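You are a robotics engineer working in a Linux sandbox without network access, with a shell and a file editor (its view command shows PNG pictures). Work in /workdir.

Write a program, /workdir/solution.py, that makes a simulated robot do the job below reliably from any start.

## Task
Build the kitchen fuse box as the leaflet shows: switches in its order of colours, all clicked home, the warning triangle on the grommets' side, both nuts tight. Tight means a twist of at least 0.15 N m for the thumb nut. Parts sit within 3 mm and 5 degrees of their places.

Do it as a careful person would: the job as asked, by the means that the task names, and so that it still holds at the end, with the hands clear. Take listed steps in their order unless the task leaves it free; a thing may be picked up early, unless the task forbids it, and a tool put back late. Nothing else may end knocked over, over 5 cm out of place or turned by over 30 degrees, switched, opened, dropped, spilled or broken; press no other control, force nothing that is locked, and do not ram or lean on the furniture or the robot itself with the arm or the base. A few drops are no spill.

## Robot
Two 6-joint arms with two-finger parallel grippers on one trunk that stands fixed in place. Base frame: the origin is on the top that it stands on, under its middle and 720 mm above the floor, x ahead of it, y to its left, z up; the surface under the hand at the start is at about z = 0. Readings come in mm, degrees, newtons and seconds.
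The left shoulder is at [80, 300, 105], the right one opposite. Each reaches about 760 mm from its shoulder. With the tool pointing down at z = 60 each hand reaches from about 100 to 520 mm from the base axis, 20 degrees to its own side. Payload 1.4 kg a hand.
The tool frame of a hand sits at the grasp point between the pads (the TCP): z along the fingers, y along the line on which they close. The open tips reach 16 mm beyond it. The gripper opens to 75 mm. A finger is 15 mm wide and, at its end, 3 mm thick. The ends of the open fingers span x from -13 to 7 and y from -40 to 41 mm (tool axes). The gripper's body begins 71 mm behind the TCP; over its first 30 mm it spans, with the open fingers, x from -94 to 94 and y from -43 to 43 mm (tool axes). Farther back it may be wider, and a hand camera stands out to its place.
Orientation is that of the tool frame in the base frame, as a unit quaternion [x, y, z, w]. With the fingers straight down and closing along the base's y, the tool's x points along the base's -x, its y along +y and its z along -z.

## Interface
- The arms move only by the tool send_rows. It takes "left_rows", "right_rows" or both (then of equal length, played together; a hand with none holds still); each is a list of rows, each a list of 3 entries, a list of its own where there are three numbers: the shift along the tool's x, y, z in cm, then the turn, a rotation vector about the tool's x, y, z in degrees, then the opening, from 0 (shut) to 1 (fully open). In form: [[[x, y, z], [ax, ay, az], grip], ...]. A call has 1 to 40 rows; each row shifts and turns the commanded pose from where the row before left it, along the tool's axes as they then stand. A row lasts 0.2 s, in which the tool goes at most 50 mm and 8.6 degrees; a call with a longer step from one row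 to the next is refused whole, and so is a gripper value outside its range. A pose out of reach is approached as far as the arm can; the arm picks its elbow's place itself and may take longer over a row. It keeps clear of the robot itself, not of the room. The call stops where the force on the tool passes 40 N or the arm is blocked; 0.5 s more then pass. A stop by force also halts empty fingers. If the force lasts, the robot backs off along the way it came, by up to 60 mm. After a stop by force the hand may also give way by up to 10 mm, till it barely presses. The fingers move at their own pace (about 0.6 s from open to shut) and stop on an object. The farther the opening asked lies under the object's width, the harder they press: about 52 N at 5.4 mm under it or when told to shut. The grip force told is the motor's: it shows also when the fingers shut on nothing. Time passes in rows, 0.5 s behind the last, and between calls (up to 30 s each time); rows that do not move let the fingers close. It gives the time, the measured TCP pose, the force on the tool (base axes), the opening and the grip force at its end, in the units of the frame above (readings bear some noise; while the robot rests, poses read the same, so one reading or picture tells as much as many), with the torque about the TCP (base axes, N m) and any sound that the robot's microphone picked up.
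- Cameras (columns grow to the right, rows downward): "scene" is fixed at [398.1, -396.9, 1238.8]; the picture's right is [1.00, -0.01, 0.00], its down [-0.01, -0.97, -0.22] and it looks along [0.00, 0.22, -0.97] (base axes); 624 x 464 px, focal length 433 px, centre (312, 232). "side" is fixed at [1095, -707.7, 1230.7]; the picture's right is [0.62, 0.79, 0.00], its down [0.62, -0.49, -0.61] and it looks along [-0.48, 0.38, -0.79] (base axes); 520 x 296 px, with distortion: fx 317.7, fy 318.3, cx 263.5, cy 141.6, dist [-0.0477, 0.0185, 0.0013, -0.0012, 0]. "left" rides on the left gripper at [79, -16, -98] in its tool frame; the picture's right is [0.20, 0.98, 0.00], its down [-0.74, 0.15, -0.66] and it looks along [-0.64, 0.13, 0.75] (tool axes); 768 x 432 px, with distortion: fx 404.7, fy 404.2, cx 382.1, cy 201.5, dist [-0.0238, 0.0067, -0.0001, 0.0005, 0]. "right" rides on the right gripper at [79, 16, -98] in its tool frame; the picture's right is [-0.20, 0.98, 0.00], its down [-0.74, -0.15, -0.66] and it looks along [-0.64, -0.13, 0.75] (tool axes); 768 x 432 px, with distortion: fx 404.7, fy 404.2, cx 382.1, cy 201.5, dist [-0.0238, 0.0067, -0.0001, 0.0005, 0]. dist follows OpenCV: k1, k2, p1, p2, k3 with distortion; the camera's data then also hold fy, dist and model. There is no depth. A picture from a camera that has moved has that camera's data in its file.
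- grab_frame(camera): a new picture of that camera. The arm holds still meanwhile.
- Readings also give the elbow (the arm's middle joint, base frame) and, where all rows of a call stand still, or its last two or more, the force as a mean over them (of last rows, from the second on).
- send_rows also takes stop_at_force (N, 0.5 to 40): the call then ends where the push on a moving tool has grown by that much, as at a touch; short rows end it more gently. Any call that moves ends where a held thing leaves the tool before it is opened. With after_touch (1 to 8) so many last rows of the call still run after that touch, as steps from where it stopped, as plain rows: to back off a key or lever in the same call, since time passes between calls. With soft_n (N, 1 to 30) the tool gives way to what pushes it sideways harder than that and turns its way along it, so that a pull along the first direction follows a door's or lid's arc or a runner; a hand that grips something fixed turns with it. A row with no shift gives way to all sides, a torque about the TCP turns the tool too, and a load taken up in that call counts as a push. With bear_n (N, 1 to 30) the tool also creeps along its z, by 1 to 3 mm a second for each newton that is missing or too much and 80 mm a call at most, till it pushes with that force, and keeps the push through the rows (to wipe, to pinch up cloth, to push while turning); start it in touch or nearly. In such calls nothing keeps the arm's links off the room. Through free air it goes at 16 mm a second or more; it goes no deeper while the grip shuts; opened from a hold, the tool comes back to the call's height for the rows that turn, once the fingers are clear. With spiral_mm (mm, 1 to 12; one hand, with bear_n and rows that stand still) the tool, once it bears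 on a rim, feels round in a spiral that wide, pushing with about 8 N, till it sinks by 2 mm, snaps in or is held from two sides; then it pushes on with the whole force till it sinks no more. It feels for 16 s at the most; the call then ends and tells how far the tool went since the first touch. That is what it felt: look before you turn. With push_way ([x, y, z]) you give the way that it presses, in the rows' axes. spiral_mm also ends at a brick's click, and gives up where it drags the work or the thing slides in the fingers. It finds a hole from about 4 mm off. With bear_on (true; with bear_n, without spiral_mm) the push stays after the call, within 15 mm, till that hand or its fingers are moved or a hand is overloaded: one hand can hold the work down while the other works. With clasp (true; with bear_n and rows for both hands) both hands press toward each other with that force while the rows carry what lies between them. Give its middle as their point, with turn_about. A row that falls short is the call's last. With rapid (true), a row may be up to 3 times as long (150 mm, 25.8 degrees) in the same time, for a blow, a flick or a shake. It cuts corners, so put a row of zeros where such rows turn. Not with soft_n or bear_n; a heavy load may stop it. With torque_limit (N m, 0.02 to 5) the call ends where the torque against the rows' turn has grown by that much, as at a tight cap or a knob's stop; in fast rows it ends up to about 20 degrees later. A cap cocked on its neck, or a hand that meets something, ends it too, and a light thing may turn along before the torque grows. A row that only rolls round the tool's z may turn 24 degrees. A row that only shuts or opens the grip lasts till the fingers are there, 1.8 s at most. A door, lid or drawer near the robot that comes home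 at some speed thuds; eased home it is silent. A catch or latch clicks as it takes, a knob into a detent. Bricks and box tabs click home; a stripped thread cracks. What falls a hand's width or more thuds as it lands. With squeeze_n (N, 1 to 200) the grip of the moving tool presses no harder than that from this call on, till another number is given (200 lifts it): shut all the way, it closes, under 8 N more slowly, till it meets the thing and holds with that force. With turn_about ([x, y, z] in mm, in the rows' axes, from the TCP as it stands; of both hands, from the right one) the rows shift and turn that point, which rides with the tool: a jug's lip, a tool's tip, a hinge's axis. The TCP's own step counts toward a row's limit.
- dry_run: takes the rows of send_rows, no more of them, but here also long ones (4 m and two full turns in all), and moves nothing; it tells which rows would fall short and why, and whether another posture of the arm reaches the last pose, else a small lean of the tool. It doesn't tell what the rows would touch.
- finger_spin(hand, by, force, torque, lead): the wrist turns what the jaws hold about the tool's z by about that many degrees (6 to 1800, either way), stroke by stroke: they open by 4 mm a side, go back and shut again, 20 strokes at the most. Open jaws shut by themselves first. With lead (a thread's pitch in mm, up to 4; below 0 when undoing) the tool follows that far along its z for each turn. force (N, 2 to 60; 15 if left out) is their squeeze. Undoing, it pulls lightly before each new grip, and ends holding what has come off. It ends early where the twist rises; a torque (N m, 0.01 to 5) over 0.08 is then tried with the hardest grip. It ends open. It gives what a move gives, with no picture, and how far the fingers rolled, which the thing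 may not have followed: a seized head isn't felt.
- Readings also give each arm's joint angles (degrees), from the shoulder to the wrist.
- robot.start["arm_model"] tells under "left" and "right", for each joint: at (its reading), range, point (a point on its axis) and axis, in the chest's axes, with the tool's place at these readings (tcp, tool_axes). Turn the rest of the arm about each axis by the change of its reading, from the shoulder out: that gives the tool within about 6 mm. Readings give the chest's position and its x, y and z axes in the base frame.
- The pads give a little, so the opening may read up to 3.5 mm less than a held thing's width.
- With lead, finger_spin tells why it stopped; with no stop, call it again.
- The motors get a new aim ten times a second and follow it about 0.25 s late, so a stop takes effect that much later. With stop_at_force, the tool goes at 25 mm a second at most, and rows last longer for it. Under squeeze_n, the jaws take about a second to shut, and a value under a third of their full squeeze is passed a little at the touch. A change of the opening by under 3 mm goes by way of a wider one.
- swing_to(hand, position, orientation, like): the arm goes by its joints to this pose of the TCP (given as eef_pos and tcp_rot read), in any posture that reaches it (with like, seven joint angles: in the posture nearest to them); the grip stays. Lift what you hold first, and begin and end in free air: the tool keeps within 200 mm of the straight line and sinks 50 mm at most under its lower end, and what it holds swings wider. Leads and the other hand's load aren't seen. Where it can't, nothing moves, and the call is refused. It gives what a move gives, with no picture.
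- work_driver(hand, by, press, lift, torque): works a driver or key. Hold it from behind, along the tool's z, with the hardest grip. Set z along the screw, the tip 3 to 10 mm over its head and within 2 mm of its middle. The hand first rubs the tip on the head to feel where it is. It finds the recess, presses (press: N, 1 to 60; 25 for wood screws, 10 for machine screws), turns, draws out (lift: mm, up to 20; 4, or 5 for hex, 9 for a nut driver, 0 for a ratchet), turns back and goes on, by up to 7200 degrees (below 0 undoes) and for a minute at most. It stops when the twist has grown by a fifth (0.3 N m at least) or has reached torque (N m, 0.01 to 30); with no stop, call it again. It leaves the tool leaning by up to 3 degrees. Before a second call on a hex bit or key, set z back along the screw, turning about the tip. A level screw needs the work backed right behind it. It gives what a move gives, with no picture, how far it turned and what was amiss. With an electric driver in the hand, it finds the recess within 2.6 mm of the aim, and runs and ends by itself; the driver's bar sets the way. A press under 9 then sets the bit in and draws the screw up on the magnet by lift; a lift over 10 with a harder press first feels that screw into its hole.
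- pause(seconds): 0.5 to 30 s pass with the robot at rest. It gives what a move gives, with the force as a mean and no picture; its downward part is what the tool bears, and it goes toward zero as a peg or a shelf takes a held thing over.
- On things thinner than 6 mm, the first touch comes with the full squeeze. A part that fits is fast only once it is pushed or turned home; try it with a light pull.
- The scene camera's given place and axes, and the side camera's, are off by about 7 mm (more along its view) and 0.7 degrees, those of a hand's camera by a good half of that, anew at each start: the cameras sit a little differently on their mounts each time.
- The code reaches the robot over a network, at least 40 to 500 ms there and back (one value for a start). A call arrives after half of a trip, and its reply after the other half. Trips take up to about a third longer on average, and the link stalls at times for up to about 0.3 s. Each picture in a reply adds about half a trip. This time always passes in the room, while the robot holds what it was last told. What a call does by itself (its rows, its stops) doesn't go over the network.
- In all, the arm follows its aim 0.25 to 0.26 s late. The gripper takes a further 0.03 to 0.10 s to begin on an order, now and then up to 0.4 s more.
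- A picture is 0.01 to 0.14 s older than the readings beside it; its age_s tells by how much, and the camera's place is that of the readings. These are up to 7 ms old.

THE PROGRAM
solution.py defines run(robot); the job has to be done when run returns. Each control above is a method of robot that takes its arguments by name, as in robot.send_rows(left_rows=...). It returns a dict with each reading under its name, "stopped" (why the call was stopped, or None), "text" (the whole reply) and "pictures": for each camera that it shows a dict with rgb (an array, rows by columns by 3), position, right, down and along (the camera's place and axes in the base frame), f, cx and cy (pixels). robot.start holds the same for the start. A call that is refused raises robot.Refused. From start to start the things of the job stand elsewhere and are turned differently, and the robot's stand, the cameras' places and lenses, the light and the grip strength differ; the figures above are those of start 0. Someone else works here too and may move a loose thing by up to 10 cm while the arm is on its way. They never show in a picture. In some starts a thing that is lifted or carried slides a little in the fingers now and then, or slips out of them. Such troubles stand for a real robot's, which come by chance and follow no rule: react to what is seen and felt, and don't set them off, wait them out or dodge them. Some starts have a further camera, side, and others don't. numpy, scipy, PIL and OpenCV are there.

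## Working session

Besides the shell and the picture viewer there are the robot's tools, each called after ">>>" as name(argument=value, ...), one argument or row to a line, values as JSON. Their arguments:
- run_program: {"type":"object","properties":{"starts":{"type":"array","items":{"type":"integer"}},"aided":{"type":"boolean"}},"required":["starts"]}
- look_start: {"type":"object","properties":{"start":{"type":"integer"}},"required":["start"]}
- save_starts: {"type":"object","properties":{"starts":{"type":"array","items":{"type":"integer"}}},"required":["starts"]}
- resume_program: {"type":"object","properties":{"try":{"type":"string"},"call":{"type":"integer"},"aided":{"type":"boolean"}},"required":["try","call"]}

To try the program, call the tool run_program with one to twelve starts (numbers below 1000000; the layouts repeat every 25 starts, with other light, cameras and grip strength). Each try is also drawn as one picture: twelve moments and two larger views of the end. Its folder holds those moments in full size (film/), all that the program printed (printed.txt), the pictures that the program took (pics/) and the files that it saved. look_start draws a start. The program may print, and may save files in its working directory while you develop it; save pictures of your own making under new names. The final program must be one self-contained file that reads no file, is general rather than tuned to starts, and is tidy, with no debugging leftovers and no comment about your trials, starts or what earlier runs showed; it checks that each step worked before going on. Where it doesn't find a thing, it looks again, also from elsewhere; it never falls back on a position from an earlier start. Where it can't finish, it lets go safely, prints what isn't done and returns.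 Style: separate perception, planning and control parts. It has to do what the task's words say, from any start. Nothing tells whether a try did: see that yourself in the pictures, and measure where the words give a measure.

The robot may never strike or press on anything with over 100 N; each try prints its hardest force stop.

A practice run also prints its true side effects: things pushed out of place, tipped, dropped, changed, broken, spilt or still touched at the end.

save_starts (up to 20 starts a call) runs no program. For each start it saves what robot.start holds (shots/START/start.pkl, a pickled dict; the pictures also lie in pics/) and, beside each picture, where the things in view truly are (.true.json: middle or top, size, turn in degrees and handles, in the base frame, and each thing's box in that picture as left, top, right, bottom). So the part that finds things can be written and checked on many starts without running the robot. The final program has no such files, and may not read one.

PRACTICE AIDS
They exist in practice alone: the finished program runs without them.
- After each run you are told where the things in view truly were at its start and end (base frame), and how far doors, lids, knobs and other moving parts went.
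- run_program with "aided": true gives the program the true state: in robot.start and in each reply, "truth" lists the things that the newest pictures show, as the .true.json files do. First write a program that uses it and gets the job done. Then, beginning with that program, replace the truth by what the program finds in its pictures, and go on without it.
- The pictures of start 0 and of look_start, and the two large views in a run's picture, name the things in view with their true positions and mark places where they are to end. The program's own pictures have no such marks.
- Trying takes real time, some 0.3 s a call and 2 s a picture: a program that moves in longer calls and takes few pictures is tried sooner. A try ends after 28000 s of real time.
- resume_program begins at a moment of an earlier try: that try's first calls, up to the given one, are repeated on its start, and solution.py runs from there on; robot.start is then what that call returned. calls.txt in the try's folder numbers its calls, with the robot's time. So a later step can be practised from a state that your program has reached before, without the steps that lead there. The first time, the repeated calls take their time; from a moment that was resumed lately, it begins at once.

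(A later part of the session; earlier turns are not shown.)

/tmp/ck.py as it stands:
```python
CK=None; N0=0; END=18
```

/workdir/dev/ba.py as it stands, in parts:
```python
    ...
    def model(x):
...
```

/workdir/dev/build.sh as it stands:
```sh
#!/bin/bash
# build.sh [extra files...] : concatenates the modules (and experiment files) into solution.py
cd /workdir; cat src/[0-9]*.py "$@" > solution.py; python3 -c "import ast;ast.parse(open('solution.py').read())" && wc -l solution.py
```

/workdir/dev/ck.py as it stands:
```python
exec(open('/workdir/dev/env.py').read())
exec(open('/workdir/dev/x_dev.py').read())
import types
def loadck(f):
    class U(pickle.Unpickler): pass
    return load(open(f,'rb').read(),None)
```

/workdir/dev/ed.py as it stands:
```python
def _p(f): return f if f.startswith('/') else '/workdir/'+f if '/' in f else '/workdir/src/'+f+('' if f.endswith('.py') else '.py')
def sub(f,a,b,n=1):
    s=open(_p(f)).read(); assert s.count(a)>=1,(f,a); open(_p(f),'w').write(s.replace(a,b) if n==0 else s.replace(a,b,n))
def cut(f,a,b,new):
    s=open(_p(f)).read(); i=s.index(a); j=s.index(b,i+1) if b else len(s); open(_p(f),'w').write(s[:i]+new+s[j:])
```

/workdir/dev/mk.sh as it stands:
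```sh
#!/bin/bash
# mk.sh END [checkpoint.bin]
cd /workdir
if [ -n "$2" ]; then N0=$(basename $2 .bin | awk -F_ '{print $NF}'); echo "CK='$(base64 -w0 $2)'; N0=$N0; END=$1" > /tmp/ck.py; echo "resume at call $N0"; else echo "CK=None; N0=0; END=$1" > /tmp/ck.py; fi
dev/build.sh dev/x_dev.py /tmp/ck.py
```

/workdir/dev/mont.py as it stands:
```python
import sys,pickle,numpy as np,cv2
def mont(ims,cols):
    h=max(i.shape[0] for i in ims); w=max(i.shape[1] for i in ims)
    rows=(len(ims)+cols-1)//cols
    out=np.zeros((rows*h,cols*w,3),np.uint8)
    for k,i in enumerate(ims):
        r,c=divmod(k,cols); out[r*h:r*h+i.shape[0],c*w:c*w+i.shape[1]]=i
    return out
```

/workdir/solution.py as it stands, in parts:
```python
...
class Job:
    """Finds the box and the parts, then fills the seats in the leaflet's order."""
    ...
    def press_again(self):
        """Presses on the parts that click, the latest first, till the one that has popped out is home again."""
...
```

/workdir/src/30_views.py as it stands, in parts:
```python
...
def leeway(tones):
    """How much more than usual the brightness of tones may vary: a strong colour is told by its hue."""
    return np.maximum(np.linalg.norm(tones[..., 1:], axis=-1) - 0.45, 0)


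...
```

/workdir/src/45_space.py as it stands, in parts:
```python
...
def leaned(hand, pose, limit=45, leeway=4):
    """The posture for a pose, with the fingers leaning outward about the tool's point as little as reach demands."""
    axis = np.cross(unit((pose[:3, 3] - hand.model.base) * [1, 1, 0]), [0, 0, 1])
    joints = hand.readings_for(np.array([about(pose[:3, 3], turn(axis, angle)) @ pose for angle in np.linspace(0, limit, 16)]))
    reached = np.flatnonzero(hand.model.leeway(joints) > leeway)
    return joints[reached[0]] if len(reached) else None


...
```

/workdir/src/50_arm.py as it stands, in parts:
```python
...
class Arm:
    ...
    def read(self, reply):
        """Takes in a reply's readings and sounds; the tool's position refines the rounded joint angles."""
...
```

```bash
cd /workdir; cat > /tmp/e3.py <<'E'
exec(open('/workdir/dev/ed.py').read())
sub('45_space','''    reached = np.flatnonzero(hand.model.leeway(joints) > leeway)
''','''    reached = np.concatenate([np.flatnonzero(hand.model.leeway(joints) > least) for least in (leeway, 1)])
''')
E
python3 /tmp/e3.py; S='s/edges.*\] *est-true/est-true/; s/\["[a-z]* joints allow.*//; s/  */ /g'; p(){ echo "== $1"; sed -n $2p runs/032_start$1/trace.txt | grep -v "${3:-zzz}" | sed "$S" | cut -c1-135; }; p 24 470,480; p 24 562,606 'fit fuse box cover\|push 4'; p 33 398,434 'push 4'; p 33 533,545; p 38 488,526; p 44 328,340
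```

```text
== 24
 [871 t=2239] fit thumb nut edges 0.96 of 82, colours 0.97 [ 0.43 -0.29 -0.88 -0.01 0.21 0.05] 
[871 t=2239] === seat 16 thumb nut wall 3894 robot 1527
 [873 t=2251] take thumb nut [ 151. -176. 8.] right slant 11 width 24.4 play 0.0 at [-0.38 2.16 21.69]
 [876 t=2257] fit fuse box cover est-true [-0.6 0.5 0.2] yaw 0.1 tilt 0
 [876 t=2257] fit thumb nut edges 0.66 of 82, colours 0.86 [ 1.79 -0.44 -2.74 0.01 0.02 -0.78] 
Trying again, as there is no room for the fingers at the thumb nut.
 [876 t=2257] take thumb nut [ 152. -176. 8.] right slant 22 width 24.4 play 0.0 at [-0.75 4.24 21.06]
 [879 t=2272] fit fuse box cover est-true [-0.6 0.2 -0.6] yaw 0.1 tilt 0
 [879 t=2272] fit thumb nut edges 0.73 of 84, colours 0.86 [ 0.2 0.73 -1.14 -0.05 0.02 -0.29] 
 [882 t=2285] fit fuse box cover est-true [-0.6 0.2 -0.7] yaw 0.1 tilt 0
 [882 t=2285] fit thumb nut edges 0.66 of 66, colours 0.83 [ 0.79 0.4 -2.41 0.19 -0.27 -0.13] 
== 24
 [1037 t=2666] fit clear window est-true [ 0.1 15.1 1.8] yaw 0.2 tilt 1
 settled 0.81 [1039 t=2671] off [-0.17 -0.4 8.32 -0.16 -0.06 0.47] F [0.6, 0.7, -0.1] w 10.9 
 push 8 [1042 t=2677] off [ 0.81 0.76 3.74 0.3 -0.01 -0.26] F [-1.5, -0.7, 3.5] w 10.9 
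 [1044 t=2678] fit clear window est-true [-0.4 15.9 1.7] yaw 0.0 tilt 2
 [1046 t=2683] fit clear window est-true [-0.6 15.6 2.9] yaw 0.2 tilt 1
 settled 0.84 [1046 t=2683] off [ 0.07 0.42 9.19 -0.12 -0.29 -0.13] F [0.6, 1.2, 0.2] w 10.9 
 push 8 [1049 t=2691] off [ 1.25 -0.09 4.91 -0.04 -0.04 -0.17] F [-0.3, -1.1, 2.5] w 10.9 
 [1051 t=2692] fit clear window est-true [ 0.3 15.4 1.7] yaw 0.1 tilt 2
 [1053 t=2696] fit clear window est-true [-0.4 15.3 2.4] yaw 0.2 tilt 1
 settled 0.65 [1055 t=2702] off [ 0.49 0.28 8.39 -0.11 -0.21 -0.13] F [-1.1, 1.4, -1.4] w 10.9 
 push 8 [1058 t=2708] off [ 1.18 0.53 5.42 0.12 -0.01 -0.13] F [-1.2, -0.9, 3.8] w 10.9 
 [1060 t=2709] fit clear window est-true [-0.4 15.6 2.5] yaw 0.1 tilt 2
 [1062 t=2713] fit clear window est-true [-0.5 14.7 2.1] yaw 0.3 tilt 1
 settled 1.09 [1067 t=2723] off [-0.25 -0.33 8.41 0.3 0.14 0.48] F [0.4, -0.6, -1.4] w 10.8 
 push 8 [1070 t=2729] off [ 0.78 0.24 5.89 0.4 -0.31 -0.14] F [0.5, -0.7, 4.6] w 10.8 
 [1072 t=2730] fit clear window est-true [-0.5 15.2 2.3] yaw -0.2 tilt 1
 [1074 t=2734] fit clear window est-true [-0.4 16. 2.6] yaw 0.6 tilt 1
 settled 1.27 [1083 t=2751] off [ 1.23 -1.33 8.66 0.14 0.78 0.24] F [0.4, 0.3, -0.1] w 10.8 
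 push 8 [1086 t=2757] off [ 2.24 -0.42 4.99 0.55 -0.21 -0.27] F [-0.2, 0.2, 4.9] w 10.8 
 [1088 t=2758] fit clear window est-true [ 0.2 15.6 1.5] yaw 0.6 tilt 2
 [1090 t=2762] fit clear window est-true [-0.2 14. 2.1] yaw 0.7 tilt 1
 settled 1.00 [1100 t=2780] off [-0.38 0.73 8.55 0.43 0.7 0.24] F [1.4, -0.2, 0.2] w 10.8 
 push 8 [1103 t=2786] off [ 1.35 1.72 5.96 0.77 -0.17 -0.54] F [-2.3, -1.1, 7.1] w 10.8 
 [1105 t=2787] fit clear window est-true [-0.2 14.9 1.4] yaw -0.2 tilt 2
Trying again, as the clear window does not go in.
 [1107 t=2793] set down at [ 290. -560. -4.5] [0. 0. 1.]
 [1111 t=2803] fit clear window est-true [15.2 5.9 2.1] yaw 0.0 tilt 1
== 33
 settled 0.72 [712 t=1975] off F [-1.5, -0.2, -1.6] w 67.0 
 settled 0.83 [714 t=1980] off F [0.6, -0.5, -0.5] w 67.0 
 [715 t=1981] width 54.0
 [715 t=1981] insert
 [719 t=1992] fit fuse box cover est-true [-3.2 3.8 -3.1] yaw 1.0 tilt 3
 [721 t=1996] fit fuse box cover est-true [-2.6 4.2 2. ] yaw 0.1 tilt 1
 settled 7.09 [731 t=2014] off [ 3.54 -0.54 18.2 -0.28 -0.12 -0.09] F [-1.3, -2.7, -2.8] w 54.0 
 push 8 [734 t=2021] off [ 5.22 0.6 14.95 0.01 -0.52 -0.12] F [-4.1, -6.7, 3.4] w 54.0 
 [736 t=2023] fit fuse box cover est-true [-2.2 3.7 1.5] yaw 0.6 tilt 0
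 [738 t=2027] fit fuse box cover est-true [-3. 4.1 0.9] yaw 0.6 tilt 0
 settled 4.47 [748 t=2045] off [ 2.22 -2.19 19.24 -1.07 -0.39 0.07] F [-0.6, -2.5, -3.1] w 54.0 
 push 8 [751 t=2052] off [ 5.8 0.51 14.75 -0.08 -0.85 0.15] F [-2.0, -1.8, 4.1] w 54.0 
 [753 t=2053] fit fuse box cover est-true [-0.6 3. 1. ] yaw 0.8 tilt 0
 [755 t=2058] fit fuse box cover est-true [-3.2 3.5 1.1] yaw 0.8 tilt 0
 settled 6.43 [765 t=2075] off [ 4. -1.29 18.57 -0.8 -0.32 0.25] F [-1.4, -1.7, -2.3] w 54.0 
 push 8 [768 t=2082] off [ 6.76 -0.14 14.55 -0.27 -0.84 -0.2 ] F [-0.9, -1.9, 7.1] w 54.0 
 [770 t=2084] fit fuse box cover est-true [-2.3 3.6 1. ] yaw 0.5 tilt 0
 [772 t=2088] fit fuse box cover est-true [-1.2 2.4 -0.5] yaw 0.1 tilt 1
 settled 8.43 [782 t=2106] off [ 3.39 -3.1 18.1 -0.9 -0.53 0.01] F [1.2, 3.4, -0.3] w 54.0 
 push 8 [785 t=2113] off [ 3.25 -2.33 13.5 -0.39 -0.44 -0.47] F [-0.2, -2.0, 6.3] w 54.0 
 [787 t=2115] fit fuse box cover est-true [-2.2 2.9 0.2] yaw 0.2 tilt 0
 [789 t=2119] fit fuse box cover est-true [-1.4 3.4 0. ] yaw 0.5 tilt 0
 settled 3.32 [799 t=2136] off [ 1.79 -0.7 17.03 -0.21 -0.14 -0.34] F [4.2, 8.1, 4.4] w 54.0 
 push 8 [802 t=2143] off [ 6.33 -1.92 13.88 -0.19 -0.85 -0.18] F [0.5, 1.7, 7.6] w 54.0 
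 [804 t=2144] fit fuse box cover est-true [-0.2 2.7 0.3] yaw 0.5 tilt 0
 [806 t=2149] fit fuse box cover est-true [-1.2 2.8 -0.6] yaw 0.6 tilt 1
 settled 4.89 [816 t=2166] off [ 1.83 -0.67 24.22 -0.24 -0.05 -0.23] F [-3.5, -4.3, -4.1] w 54.0 
 push 8 [819 t=2174] off [ 5.61 -1.57 13.49 -0.37 -1.16 -0.07] F [2.1, 1.5, 8.7] w 54.0 
 [821 t=2176] fit fuse box cover est-true [-1.6 3.9 1.5] yaw 0.7 tilt 0
Trying again, as the fuse box cover does not go in.
 [823 t=2183] set down at [ 440. -120. 0.] [0. 0. 1.]
== 33
[1024 t=2688] === seat 16 thumb nut wall 4649 robot 1967
 [1026 t=2698] take thumb nut [ 173. -291. 8.] right slant 22 width 24.4 play 0.0 at [ 3.3 -2.77 21.06]
 [1029 t=2704] fit thumb nut edges 0.62 of 80, colours 0.80 [ 1.44 -0.34 -2.06 -0.03 -0.05 -0.38] 
 [1032 t=2711] fit thumb nut edges 0.59 of 66, colours 0.76 [ 0.72 -0.68 -2.57 -0.31 -0.22 -0.54] 
 settled 0.55 [1032 t=2711] off F [0.1, 0.8, -0.3] w 36.9 
 settled 0.72 [1034 t=2716] off F [-1.5, 0.1, -0.4] w 36.9 
 [1035 t=2718] width 23.7
 [1035 t=2718] insert
Trying again, as there is no room to turn the nut.
 [1036 t=2718] set down at [190. 40. 0.] [0. 0. 1.]
 [1041 t=2736] fit fuse box cover est-true [-1.7 1.4 0.2] yaw 0.4 tilt 0
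 [1041 t=2736] fit thumb nut edges 0.41 of 53, colours 0.69 [ 1.7 -4.52 -5.73 -9.03 -5.95 0.25] 
 settled 0.23 [1043 t=2741] off F [-0.1, 0.3, -0.9] w 23.7 
== 38
 [880 t=2319] take thumb nut [ 296. -338. 9.] right slant 11 width 24.4 play 0.0 at [-1.68 -1.41 21.69]
 [883 t=2327] fit fuse box cover est-true [-2.2 -0.5 1.1] yaw 0.3 tilt 0
 [883 t=2327] fit thumb nut edges 0.67 of 66, colours 0.82 [-1.17 -1.64 0.72 -0.15 0.01 0.51] 
 [886 t=2335] fit fuse box cover est-true [-2.3 -0.3 0.9] yaw 0.3 tilt 0
 [886 t=2335] fit thumb nut edges 0.01 of 82, colours 0.00 [ 0.66 2.68 0.16 -0.01 -0. -0.42] BAD 
 [886 t=2335] FORGET thumb nut [ 295. -340. 9.] 1.26
Trying again, as the thumb nut is not seen where it was.
 [886 t=2335] survey 7 ['thumb nut']
 [887 t=2335] target [ 319. -406. 15.]
 [891 t=2344] fit fuse box cover est-true [-2.3 -0.3 0.9] yaw 0.3 tilt 0
 [891 t=2344] target [ 188. -359. 15.]
 [894 t=2354] fit fuse box cover est-true [-2.3 -0.3 0.9] yaw 0.3 tilt 0
 [894 t=2354] ADD thumb nut [ 201. -370. 15.] [-0. 0.8 -0.6] 0.89 LEAN 
 [894 t=2354] target [ 161. -321. 15.]
 [897 t=2368] fit fuse box cover est-true [-2.2 -0.3 1. ] yaw 0.3 tilt 0
 [897 t=2368] FORGET thumb nut [ 202. -371. 13.] 0.89
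 [897 t=2368] ADD thumb nut [ 203. -370. 8.] [0. 0. 1.] 1.10 
 [897 t=2368] target [188. 38. 15.]
 [900 t=2383] fit fuse box cover est-true [-2.1 0.1 0.8] yaw 0.3 tilt 0
 [900 t=2383] target [181. 28. 15.]
 [903 t=2391] fit fuse box cover est-true [-2. 0. 0.9] yaw 0.3 tilt 0
 [903 t=2391] target [107. 9. 15.]
 [906 t=2399] fit fuse box cover est-true [-1.9 -0.1 1.2] yaw 0.3 tilt 0
 [906 t=2399] target [112. 8. 15.]
 [909 t=2408] surveyed, missing [] wall 4574 robot 1643
 [909 t=2408] take thumb nut [ 203. -370. 8.] right slant 0 width 24.4 play 0.0 at [ 0. 0. 21.9]
 [912 t=2420] fit thumb nut edges 0.51 of 80, colours 0.66 [ 2.04 -2.73 -0.81 -0.12 -0.05 -0.85] 
 [912 t=2420] FORGET thumb nut [ 204. -370. 8.] 1.10
 [912 t=2420] ADD thumb nut [ 208. -370. 6.] [0. 0.9 0.3] 0.97 LEAN 
Trying again, as the thumb nut is not seen where it was.
 [912 t=2420] take thumb nut [ 209. -371. 2.] right slant 49 width 24.4 play 17.6 at [ 3.05 13.65 20.38]
 [915 t=2447] fit fuse box cover est-true [-2. -0. 1.2] yaw 0.3 tilt 0
 [915 t=2447] fit thumb nut edges 0.27 of 90, colours 0.75 [-1.17 3.16 5.92 -7.38 1.38 -2.84] BAD 
 [915 t=2447] FORGET thumb nut [ 209. -371. 2.] 0.97
 [915 t=2447] ADD thumb nut [ 203. -370. 8.] [0. 0. 1.] 0.90 
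Trying again, as the thumb nut is not seen where it was.
 [915 t=2447] take thumb nut [ 203. -370. 8.] right slant 0 width 24.4 play 0.0 at [-0. 0. 21.9]
 [918 t=2461] fit fuse box cover est-true [-1.9 0. 1.2] yaw 0.3 tilt 0
 [918 t=2461] fit thumb nut edges 0.56 of 84, colours 0.68 [ 0.84 -1.15 -0.17 0.09 0.03 0.27] 
== 44
 [573 t=1606] fit busbar comb est-true [-6.9 4.6 2.2] yaw -0.2 tilt 0
 [573 t=1606] MISS busbar comb False True [-1.42 -1.27 0.51 0.69 -0.44 -0.32]
[573 t=1606] === seat 13 surge cartridge wall 2818 robot 966
 [575 t=1632] take surge cartridge [474. 742. 12.] left slant 43 width 38 play 12.0 at [-3.41 -5.74 31.92]
 [578 t=1639] fit surge cartridge est-true [-6.7 3.5 -0.2] yaw 0.5 tilt 0
 [581 t=1649] fit surge cartridge est-true [-5.6 4.5 -0.2] yaw 0.4 tilt 0
 settled 0.74 [582 t=1652] off F [0.8, 0.6, -0.3] w 62.8 snap
 settled 1.01 [584 t=1657] off F [-2.4, 0.2, -0.8] w 62.8 snap
Trying again, as the fingers missed the surge cartridge.
 [587 t=1663] take surge cartridge [474. 743. 12.] left slant 43 width 38 play 12.0 at [-3.41 -5.75 31.93]
 [591 t=1693] fit surge cartridge edges 0.10 of 133, colours 0.26 [-2.61 -7.58 0. 0.02 0.04 7.56] BAD est-true [13.4 -8.5 -0.2] yaw -15
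 [591 t=1693] FORGET surge cartridge [474. 742. 12.] 1.45
 [591 t=1693] ADD surge cartridge [455. 753. 12.] [0. 0. 1.] 1.11 est-true [-6.1 2.5 0.1] yaw 0.0 tilt 0
```

```bash
cd /workdir; export OMP_NUM_THREADS=1 OPENBLAS_NUM_THREADS=1; dev/mk.sh 13 runs/032_start5/ck_12_580.bin; grep -n "heard\|guises" src/*.py | cut -c1-140; python3 - <<'E'
import ast,builtins
src=open('/workdir/solution.py').read(); t=ast.parse(src)
names={n.id for n in ast.walk(t) if isinstance(n,ast.Name) and isinstance(n.ctx,ast.Load)}
defs={n.id for n in ast.walk(t) if isinstance(n,ast.Name) and not isinstance(n.ctx,ast.Load)}|{n.name for n in ast.walk(t) if isinstance(n,(ast.FunctionDef,ast.ClassDef,ast.ExceptHandler))}|{n.arg for n in ast.walk(t) if isinstance(n,ast.arg)}|{(a.asname or a.name) for n in ast.walk(t) if isinstance(n,(ast.Import,ast.ImportFrom)) for a in n.names}
print(names-defs-set(dir(builtins)))
E
ls dev; cat dev/env.py
```

```text
resume at call 580
3259 solution.py
src/50_arm.py:58:        self.sounds += re.findall('snap|pop', reply.get('heard') or '')
src/70_job.py:219:        """Fills a seat, and sees to it if another part was heard to pop out meanwhile."""
set()
D.json
aim.py
ba.py
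base.py
body.pkl
boxes.pkl
build.sh
cal7.pkl
cam.py
ck.py
core.py
crop.py
cs.py
d1.py
d2.py
d3.py
dims.py
ds.py
ed.py
env.py
fit1.pkl
fitkin.py
init.pkl
kin.py
l1.py
l2.py
lib.py
maps.py
mk.sh
mont.py
obs6.pkl
pic.py
pmodels.py
pr.py
rec.py
replay.py
rp.py
s1.py
sfm.py
sfm2.out
sfm2.py
show.py
t.sh
t1.py
t10.py
t11.py
t12.py
t13.py
t2.py
t3.py
t4.py
t5.py
t6.py
t7.py
t8.py
t9.py
tdiag.py
tp.py
tpall.sh
vw.py
x1.py
x2.py
x3.py
x4.py
x5.py
x_dev.py
x_h.py
x_rec.py
import sys,pickle,json,time,glob,os
sys.path.insert(0,'/workdir/dev')
for _f in sorted(glob.glob('/workdir/src/[0-9]*.py')): exec(compile(open(_f).read(),_f,'exec'))
from mont import mont
np.set_printoptions(precision=2,suppress=True,linewidth=200)
_s=open('/workdir/dev/core.py').read(); exec(_s[_s.index('def toview'):])
def start(s): return pickle.load(open(f'/workdir/shots/{s}/start.pkl','rb'))
def truth(s): return json.load(open(f'/workdir/shots/{s}/pics/000_scene.true.json'))['things']
```

```bash
cd /workdir; dev/mk.sh 1 runs/032_start41/ck_0_77.bin; cat >> solution.py <<'E'
_b=Job.build
def _build(s,seat): _b(s,seat); s.press_again()
Job.build=_build
E
```

```text
resume at call 77
3259 solution.py
```

>>> resume_program(
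  try="032_start41",
  call=77,
  aided=true,
)

```text
start 41: the program ran to its end; ended at 398 s after 47 calls; force stops 0; side effects: none; picture: runs/033_start41/film.png
truly, at the start (base frame, mm): busbar comb middle [201.0, 362.0, 5.0], turned 179.0 degrees; cable grommet middle [113.0, -79.0, 10.0], turned -166.0 degrees; cable grommet middle [41.0, 128.0, 10.0], turned -25.0 degrees; fuse box cover middle [535.0, -104.0, 34.0], turned -23.0 degrees; red main switch middle [509.0, 599.0, 41.0], turned -89.0 degrees; surge protector base middle [188.0, 576.0, 29.0], turned 164.0 degrees; black leakage switch middle [375.0, 675.0, 41.0], turned -100.0 degrees; purple hob breaker middle [340.0, 500.0, 41.0], turned -94.0 degrees; blue oven breaker middle [388.0, 398.0, 41.0], turned -88.0 degrees; yellow socket breaker middle [391.0, 596.0, 41.0], turned -76.0 degrees; orange fridge breaker middle [349.0, 443.0, 41.0], turned -102.0 degrees; green light breaker middle [448.0, 551.0, 41.0], turned -93.0 degrees; surge cartridge middle [601.0, 607.0, 12.0], turned 110.0 degrees; blue neutral bar middle [139.0, 260.0, 12.0], turned 84.0 degrees; green earth bar middle [150.0, 415.0, 12.0], turned 156.0 degrees; clear window middle [305.0, -26.0, 9.0], turned -73.0 degrees
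truly, at the end (base frame, mm): busbar comb middle [201.0, 362.0, 5.0], turned 179.0 degrees; cable grommet middle [113.0, -79.0, 10.0], turned -166.0 degrees; cable grommet middle [41.0, 128.0, 10.0], turned -25.0 degrees; fuse box cover middle [535.0, -104.0, 34.0], turned -23.0 degrees; red main switch middle [509.0, 599.0, 41.0], turned -89.0 degrees; surge protector base middle [188.0, 576.0, 29.0], turned 164.0 degrees; black leakage switch middle [375.0, 675.0, 41.0], turned -100.0 degrees; purple hob breaker middle [340.0, 500.0, 41.0], turned -94.0 degrees; blue oven breaker middle [388.0, 398.0, 41.0], turned -88.0 degrees; yellow socket breaker middle [391.0, 596.0, 41.0], turned -76.0 degrees; orange fridge breaker middle [349.0, 443.0, 41.0], turned -102.0 degrees; green light breaker middle [448.0, 551.0, 41.0], turned -93.0 degrees; surge cartridge middle [601.0, 607.0, 12.0], turned 110.0 degrees; blue neutral bar middle [394.0, 245.0, 28.0], turned 90.0 degrees; green earth bar middle [150.0, 415.0, 12.0], turned 156.0 degrees; clear window middle [305.0, -26.0, 9.0], turned -73.0 degrees
done 1 retries 0|    push 23 [45 t=394] off  F [2.2, -0.6, 22.2] w 0.0 ['snap']|[47 t=398] wall 126 robot 120|
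```

```bash
cd /workdir; cut -c1-170 runs/033*/trace.txt
```

```text
[0 t=0] === seat 0 blue neutral bar wall 0 robot 0
  [0 t=0] take blue neutral bar [137. 262.  11.] left slant 24 width 14 play 8.8 at [-22.03  -4.3   24.92]
    [3 t=319] fit blue neutral bar edges 0.89 of 278, colours 0.84 [-0.41 -0.06 -0.39 -0.23  0.06  0.09]  est-true [-1.6  1.5 -0.7] yaw 0.6 tilt 0
    [6 t=325] fit blue neutral bar edges 0.73 of 209, colours 0.87 [ 0.06  0.14 -0.82  0.4  -0.02 -0.2 ]  est-true [-1.6  1.9 -0.8] yaw 0.3 tilt 0
    settled 0.63 [7 t=327] off  F [1.0, 0.9, -0.5] w 35.9 []
    settled 0.85 [8 t=330] off  F [-1.2, 0.4, 0.1] w 35.9 []
  [9 t=331] width 14.2
  [9 t=331] insert
    [13 t=339] fit blue neutral bar edges 0.79 of 189, colours 0.87 [ 1.42 -1.11 -0.99 -4.05  0.3  -0.62]  est-true [-2.   3.1 -0.6] yaw -0.4 tilt 7
    [15 t=342] fit blue neutral bar edges 0.86 of 185, colours 0.88 [ 0.6  -0.49  0.6  -1.72 -1.12  0.15]  est-true [-2.1  3.8  1.1] yaw 0.3 tilt 4
    settled 2.22 [25 t=358] off [-0.56  0.03  9.82  1.56  0.1   0.08] F [1.1, 0.1, -0.7] w 13.0 []
    push 4 [27 t=362] off [ 0.87  0.19  1.88  0.28 -0.32  0.05] F [-2.9, 1.0, 2.1] w 13.0 []
    [28] send_rows {} None snap ["left joints allow a turn about the tool's z of: [50.0, -190.0]", 'heard: snap']
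    push 8 [28 t=364] off [ 1.41  0.21  0.08  0.21 -0.35  0.11] F [-1.6, 2.0, 5.8] w 13.0 ['snap']
  [31 t=368] SEATED blue neutral bar True [-0.16 -0.09  1.7   0.2  -0.01  0.12]
    [34 t=372] fit blue neutral bar edges 0.79 of 241, colours 0.81 [ 0.16  0.32  0.87  0.14 -0.35  0.06]  est-true [-2.1  2.1 -0.9] yaw 0.3 tilt 0
  [34 t=372] MISS blue neutral bar True True [-0.11 -0.3   0.41  0.06  0.34  0.17]
  [34 t=372] press left
    [38 t=381] fit blue neutral bar edges 0.65 of 212, colours 0.87 [-0.01 -0.16 -0.25 -0.71  0.14  0.01]  est-true [-2.1  2.1 -1.1] yaw 0.3 tilt 0
    settled 0.71 [39 t=383] off  F [0.7, 0.3, 0.4] w 0.0 ['snap']
    push 4 [41 t=387] off  F [1.2, 0.3, 3.8] w 0.0 ['snap']
    push 8 [42 t=389] off  F [1.1, 0.1, 8.5] w 0.0 ['snap']
    push 12 [43 t=390] off  F [0.1, 0.0, 12.2] w 0.0 ['snap']
    push 17 [44 t=392] off  F [0.2, -1.1, 15.0] w 0.0 ['snap']
    push 23 [45 t=394] off  F [2.2, -0.6, 22.2] w 0.0 ['snap']
[47 t=398] wall 126 robot 120
```

```bash
cd /workdir; dev/mk.sh 18; rm -rf /tmp/src_034; cp -r src /tmp/src_034; df -h /workdir | tail -1
```

```text
3259 solution.py
/dev/vda        252G  2.5G   79G   4% /
```

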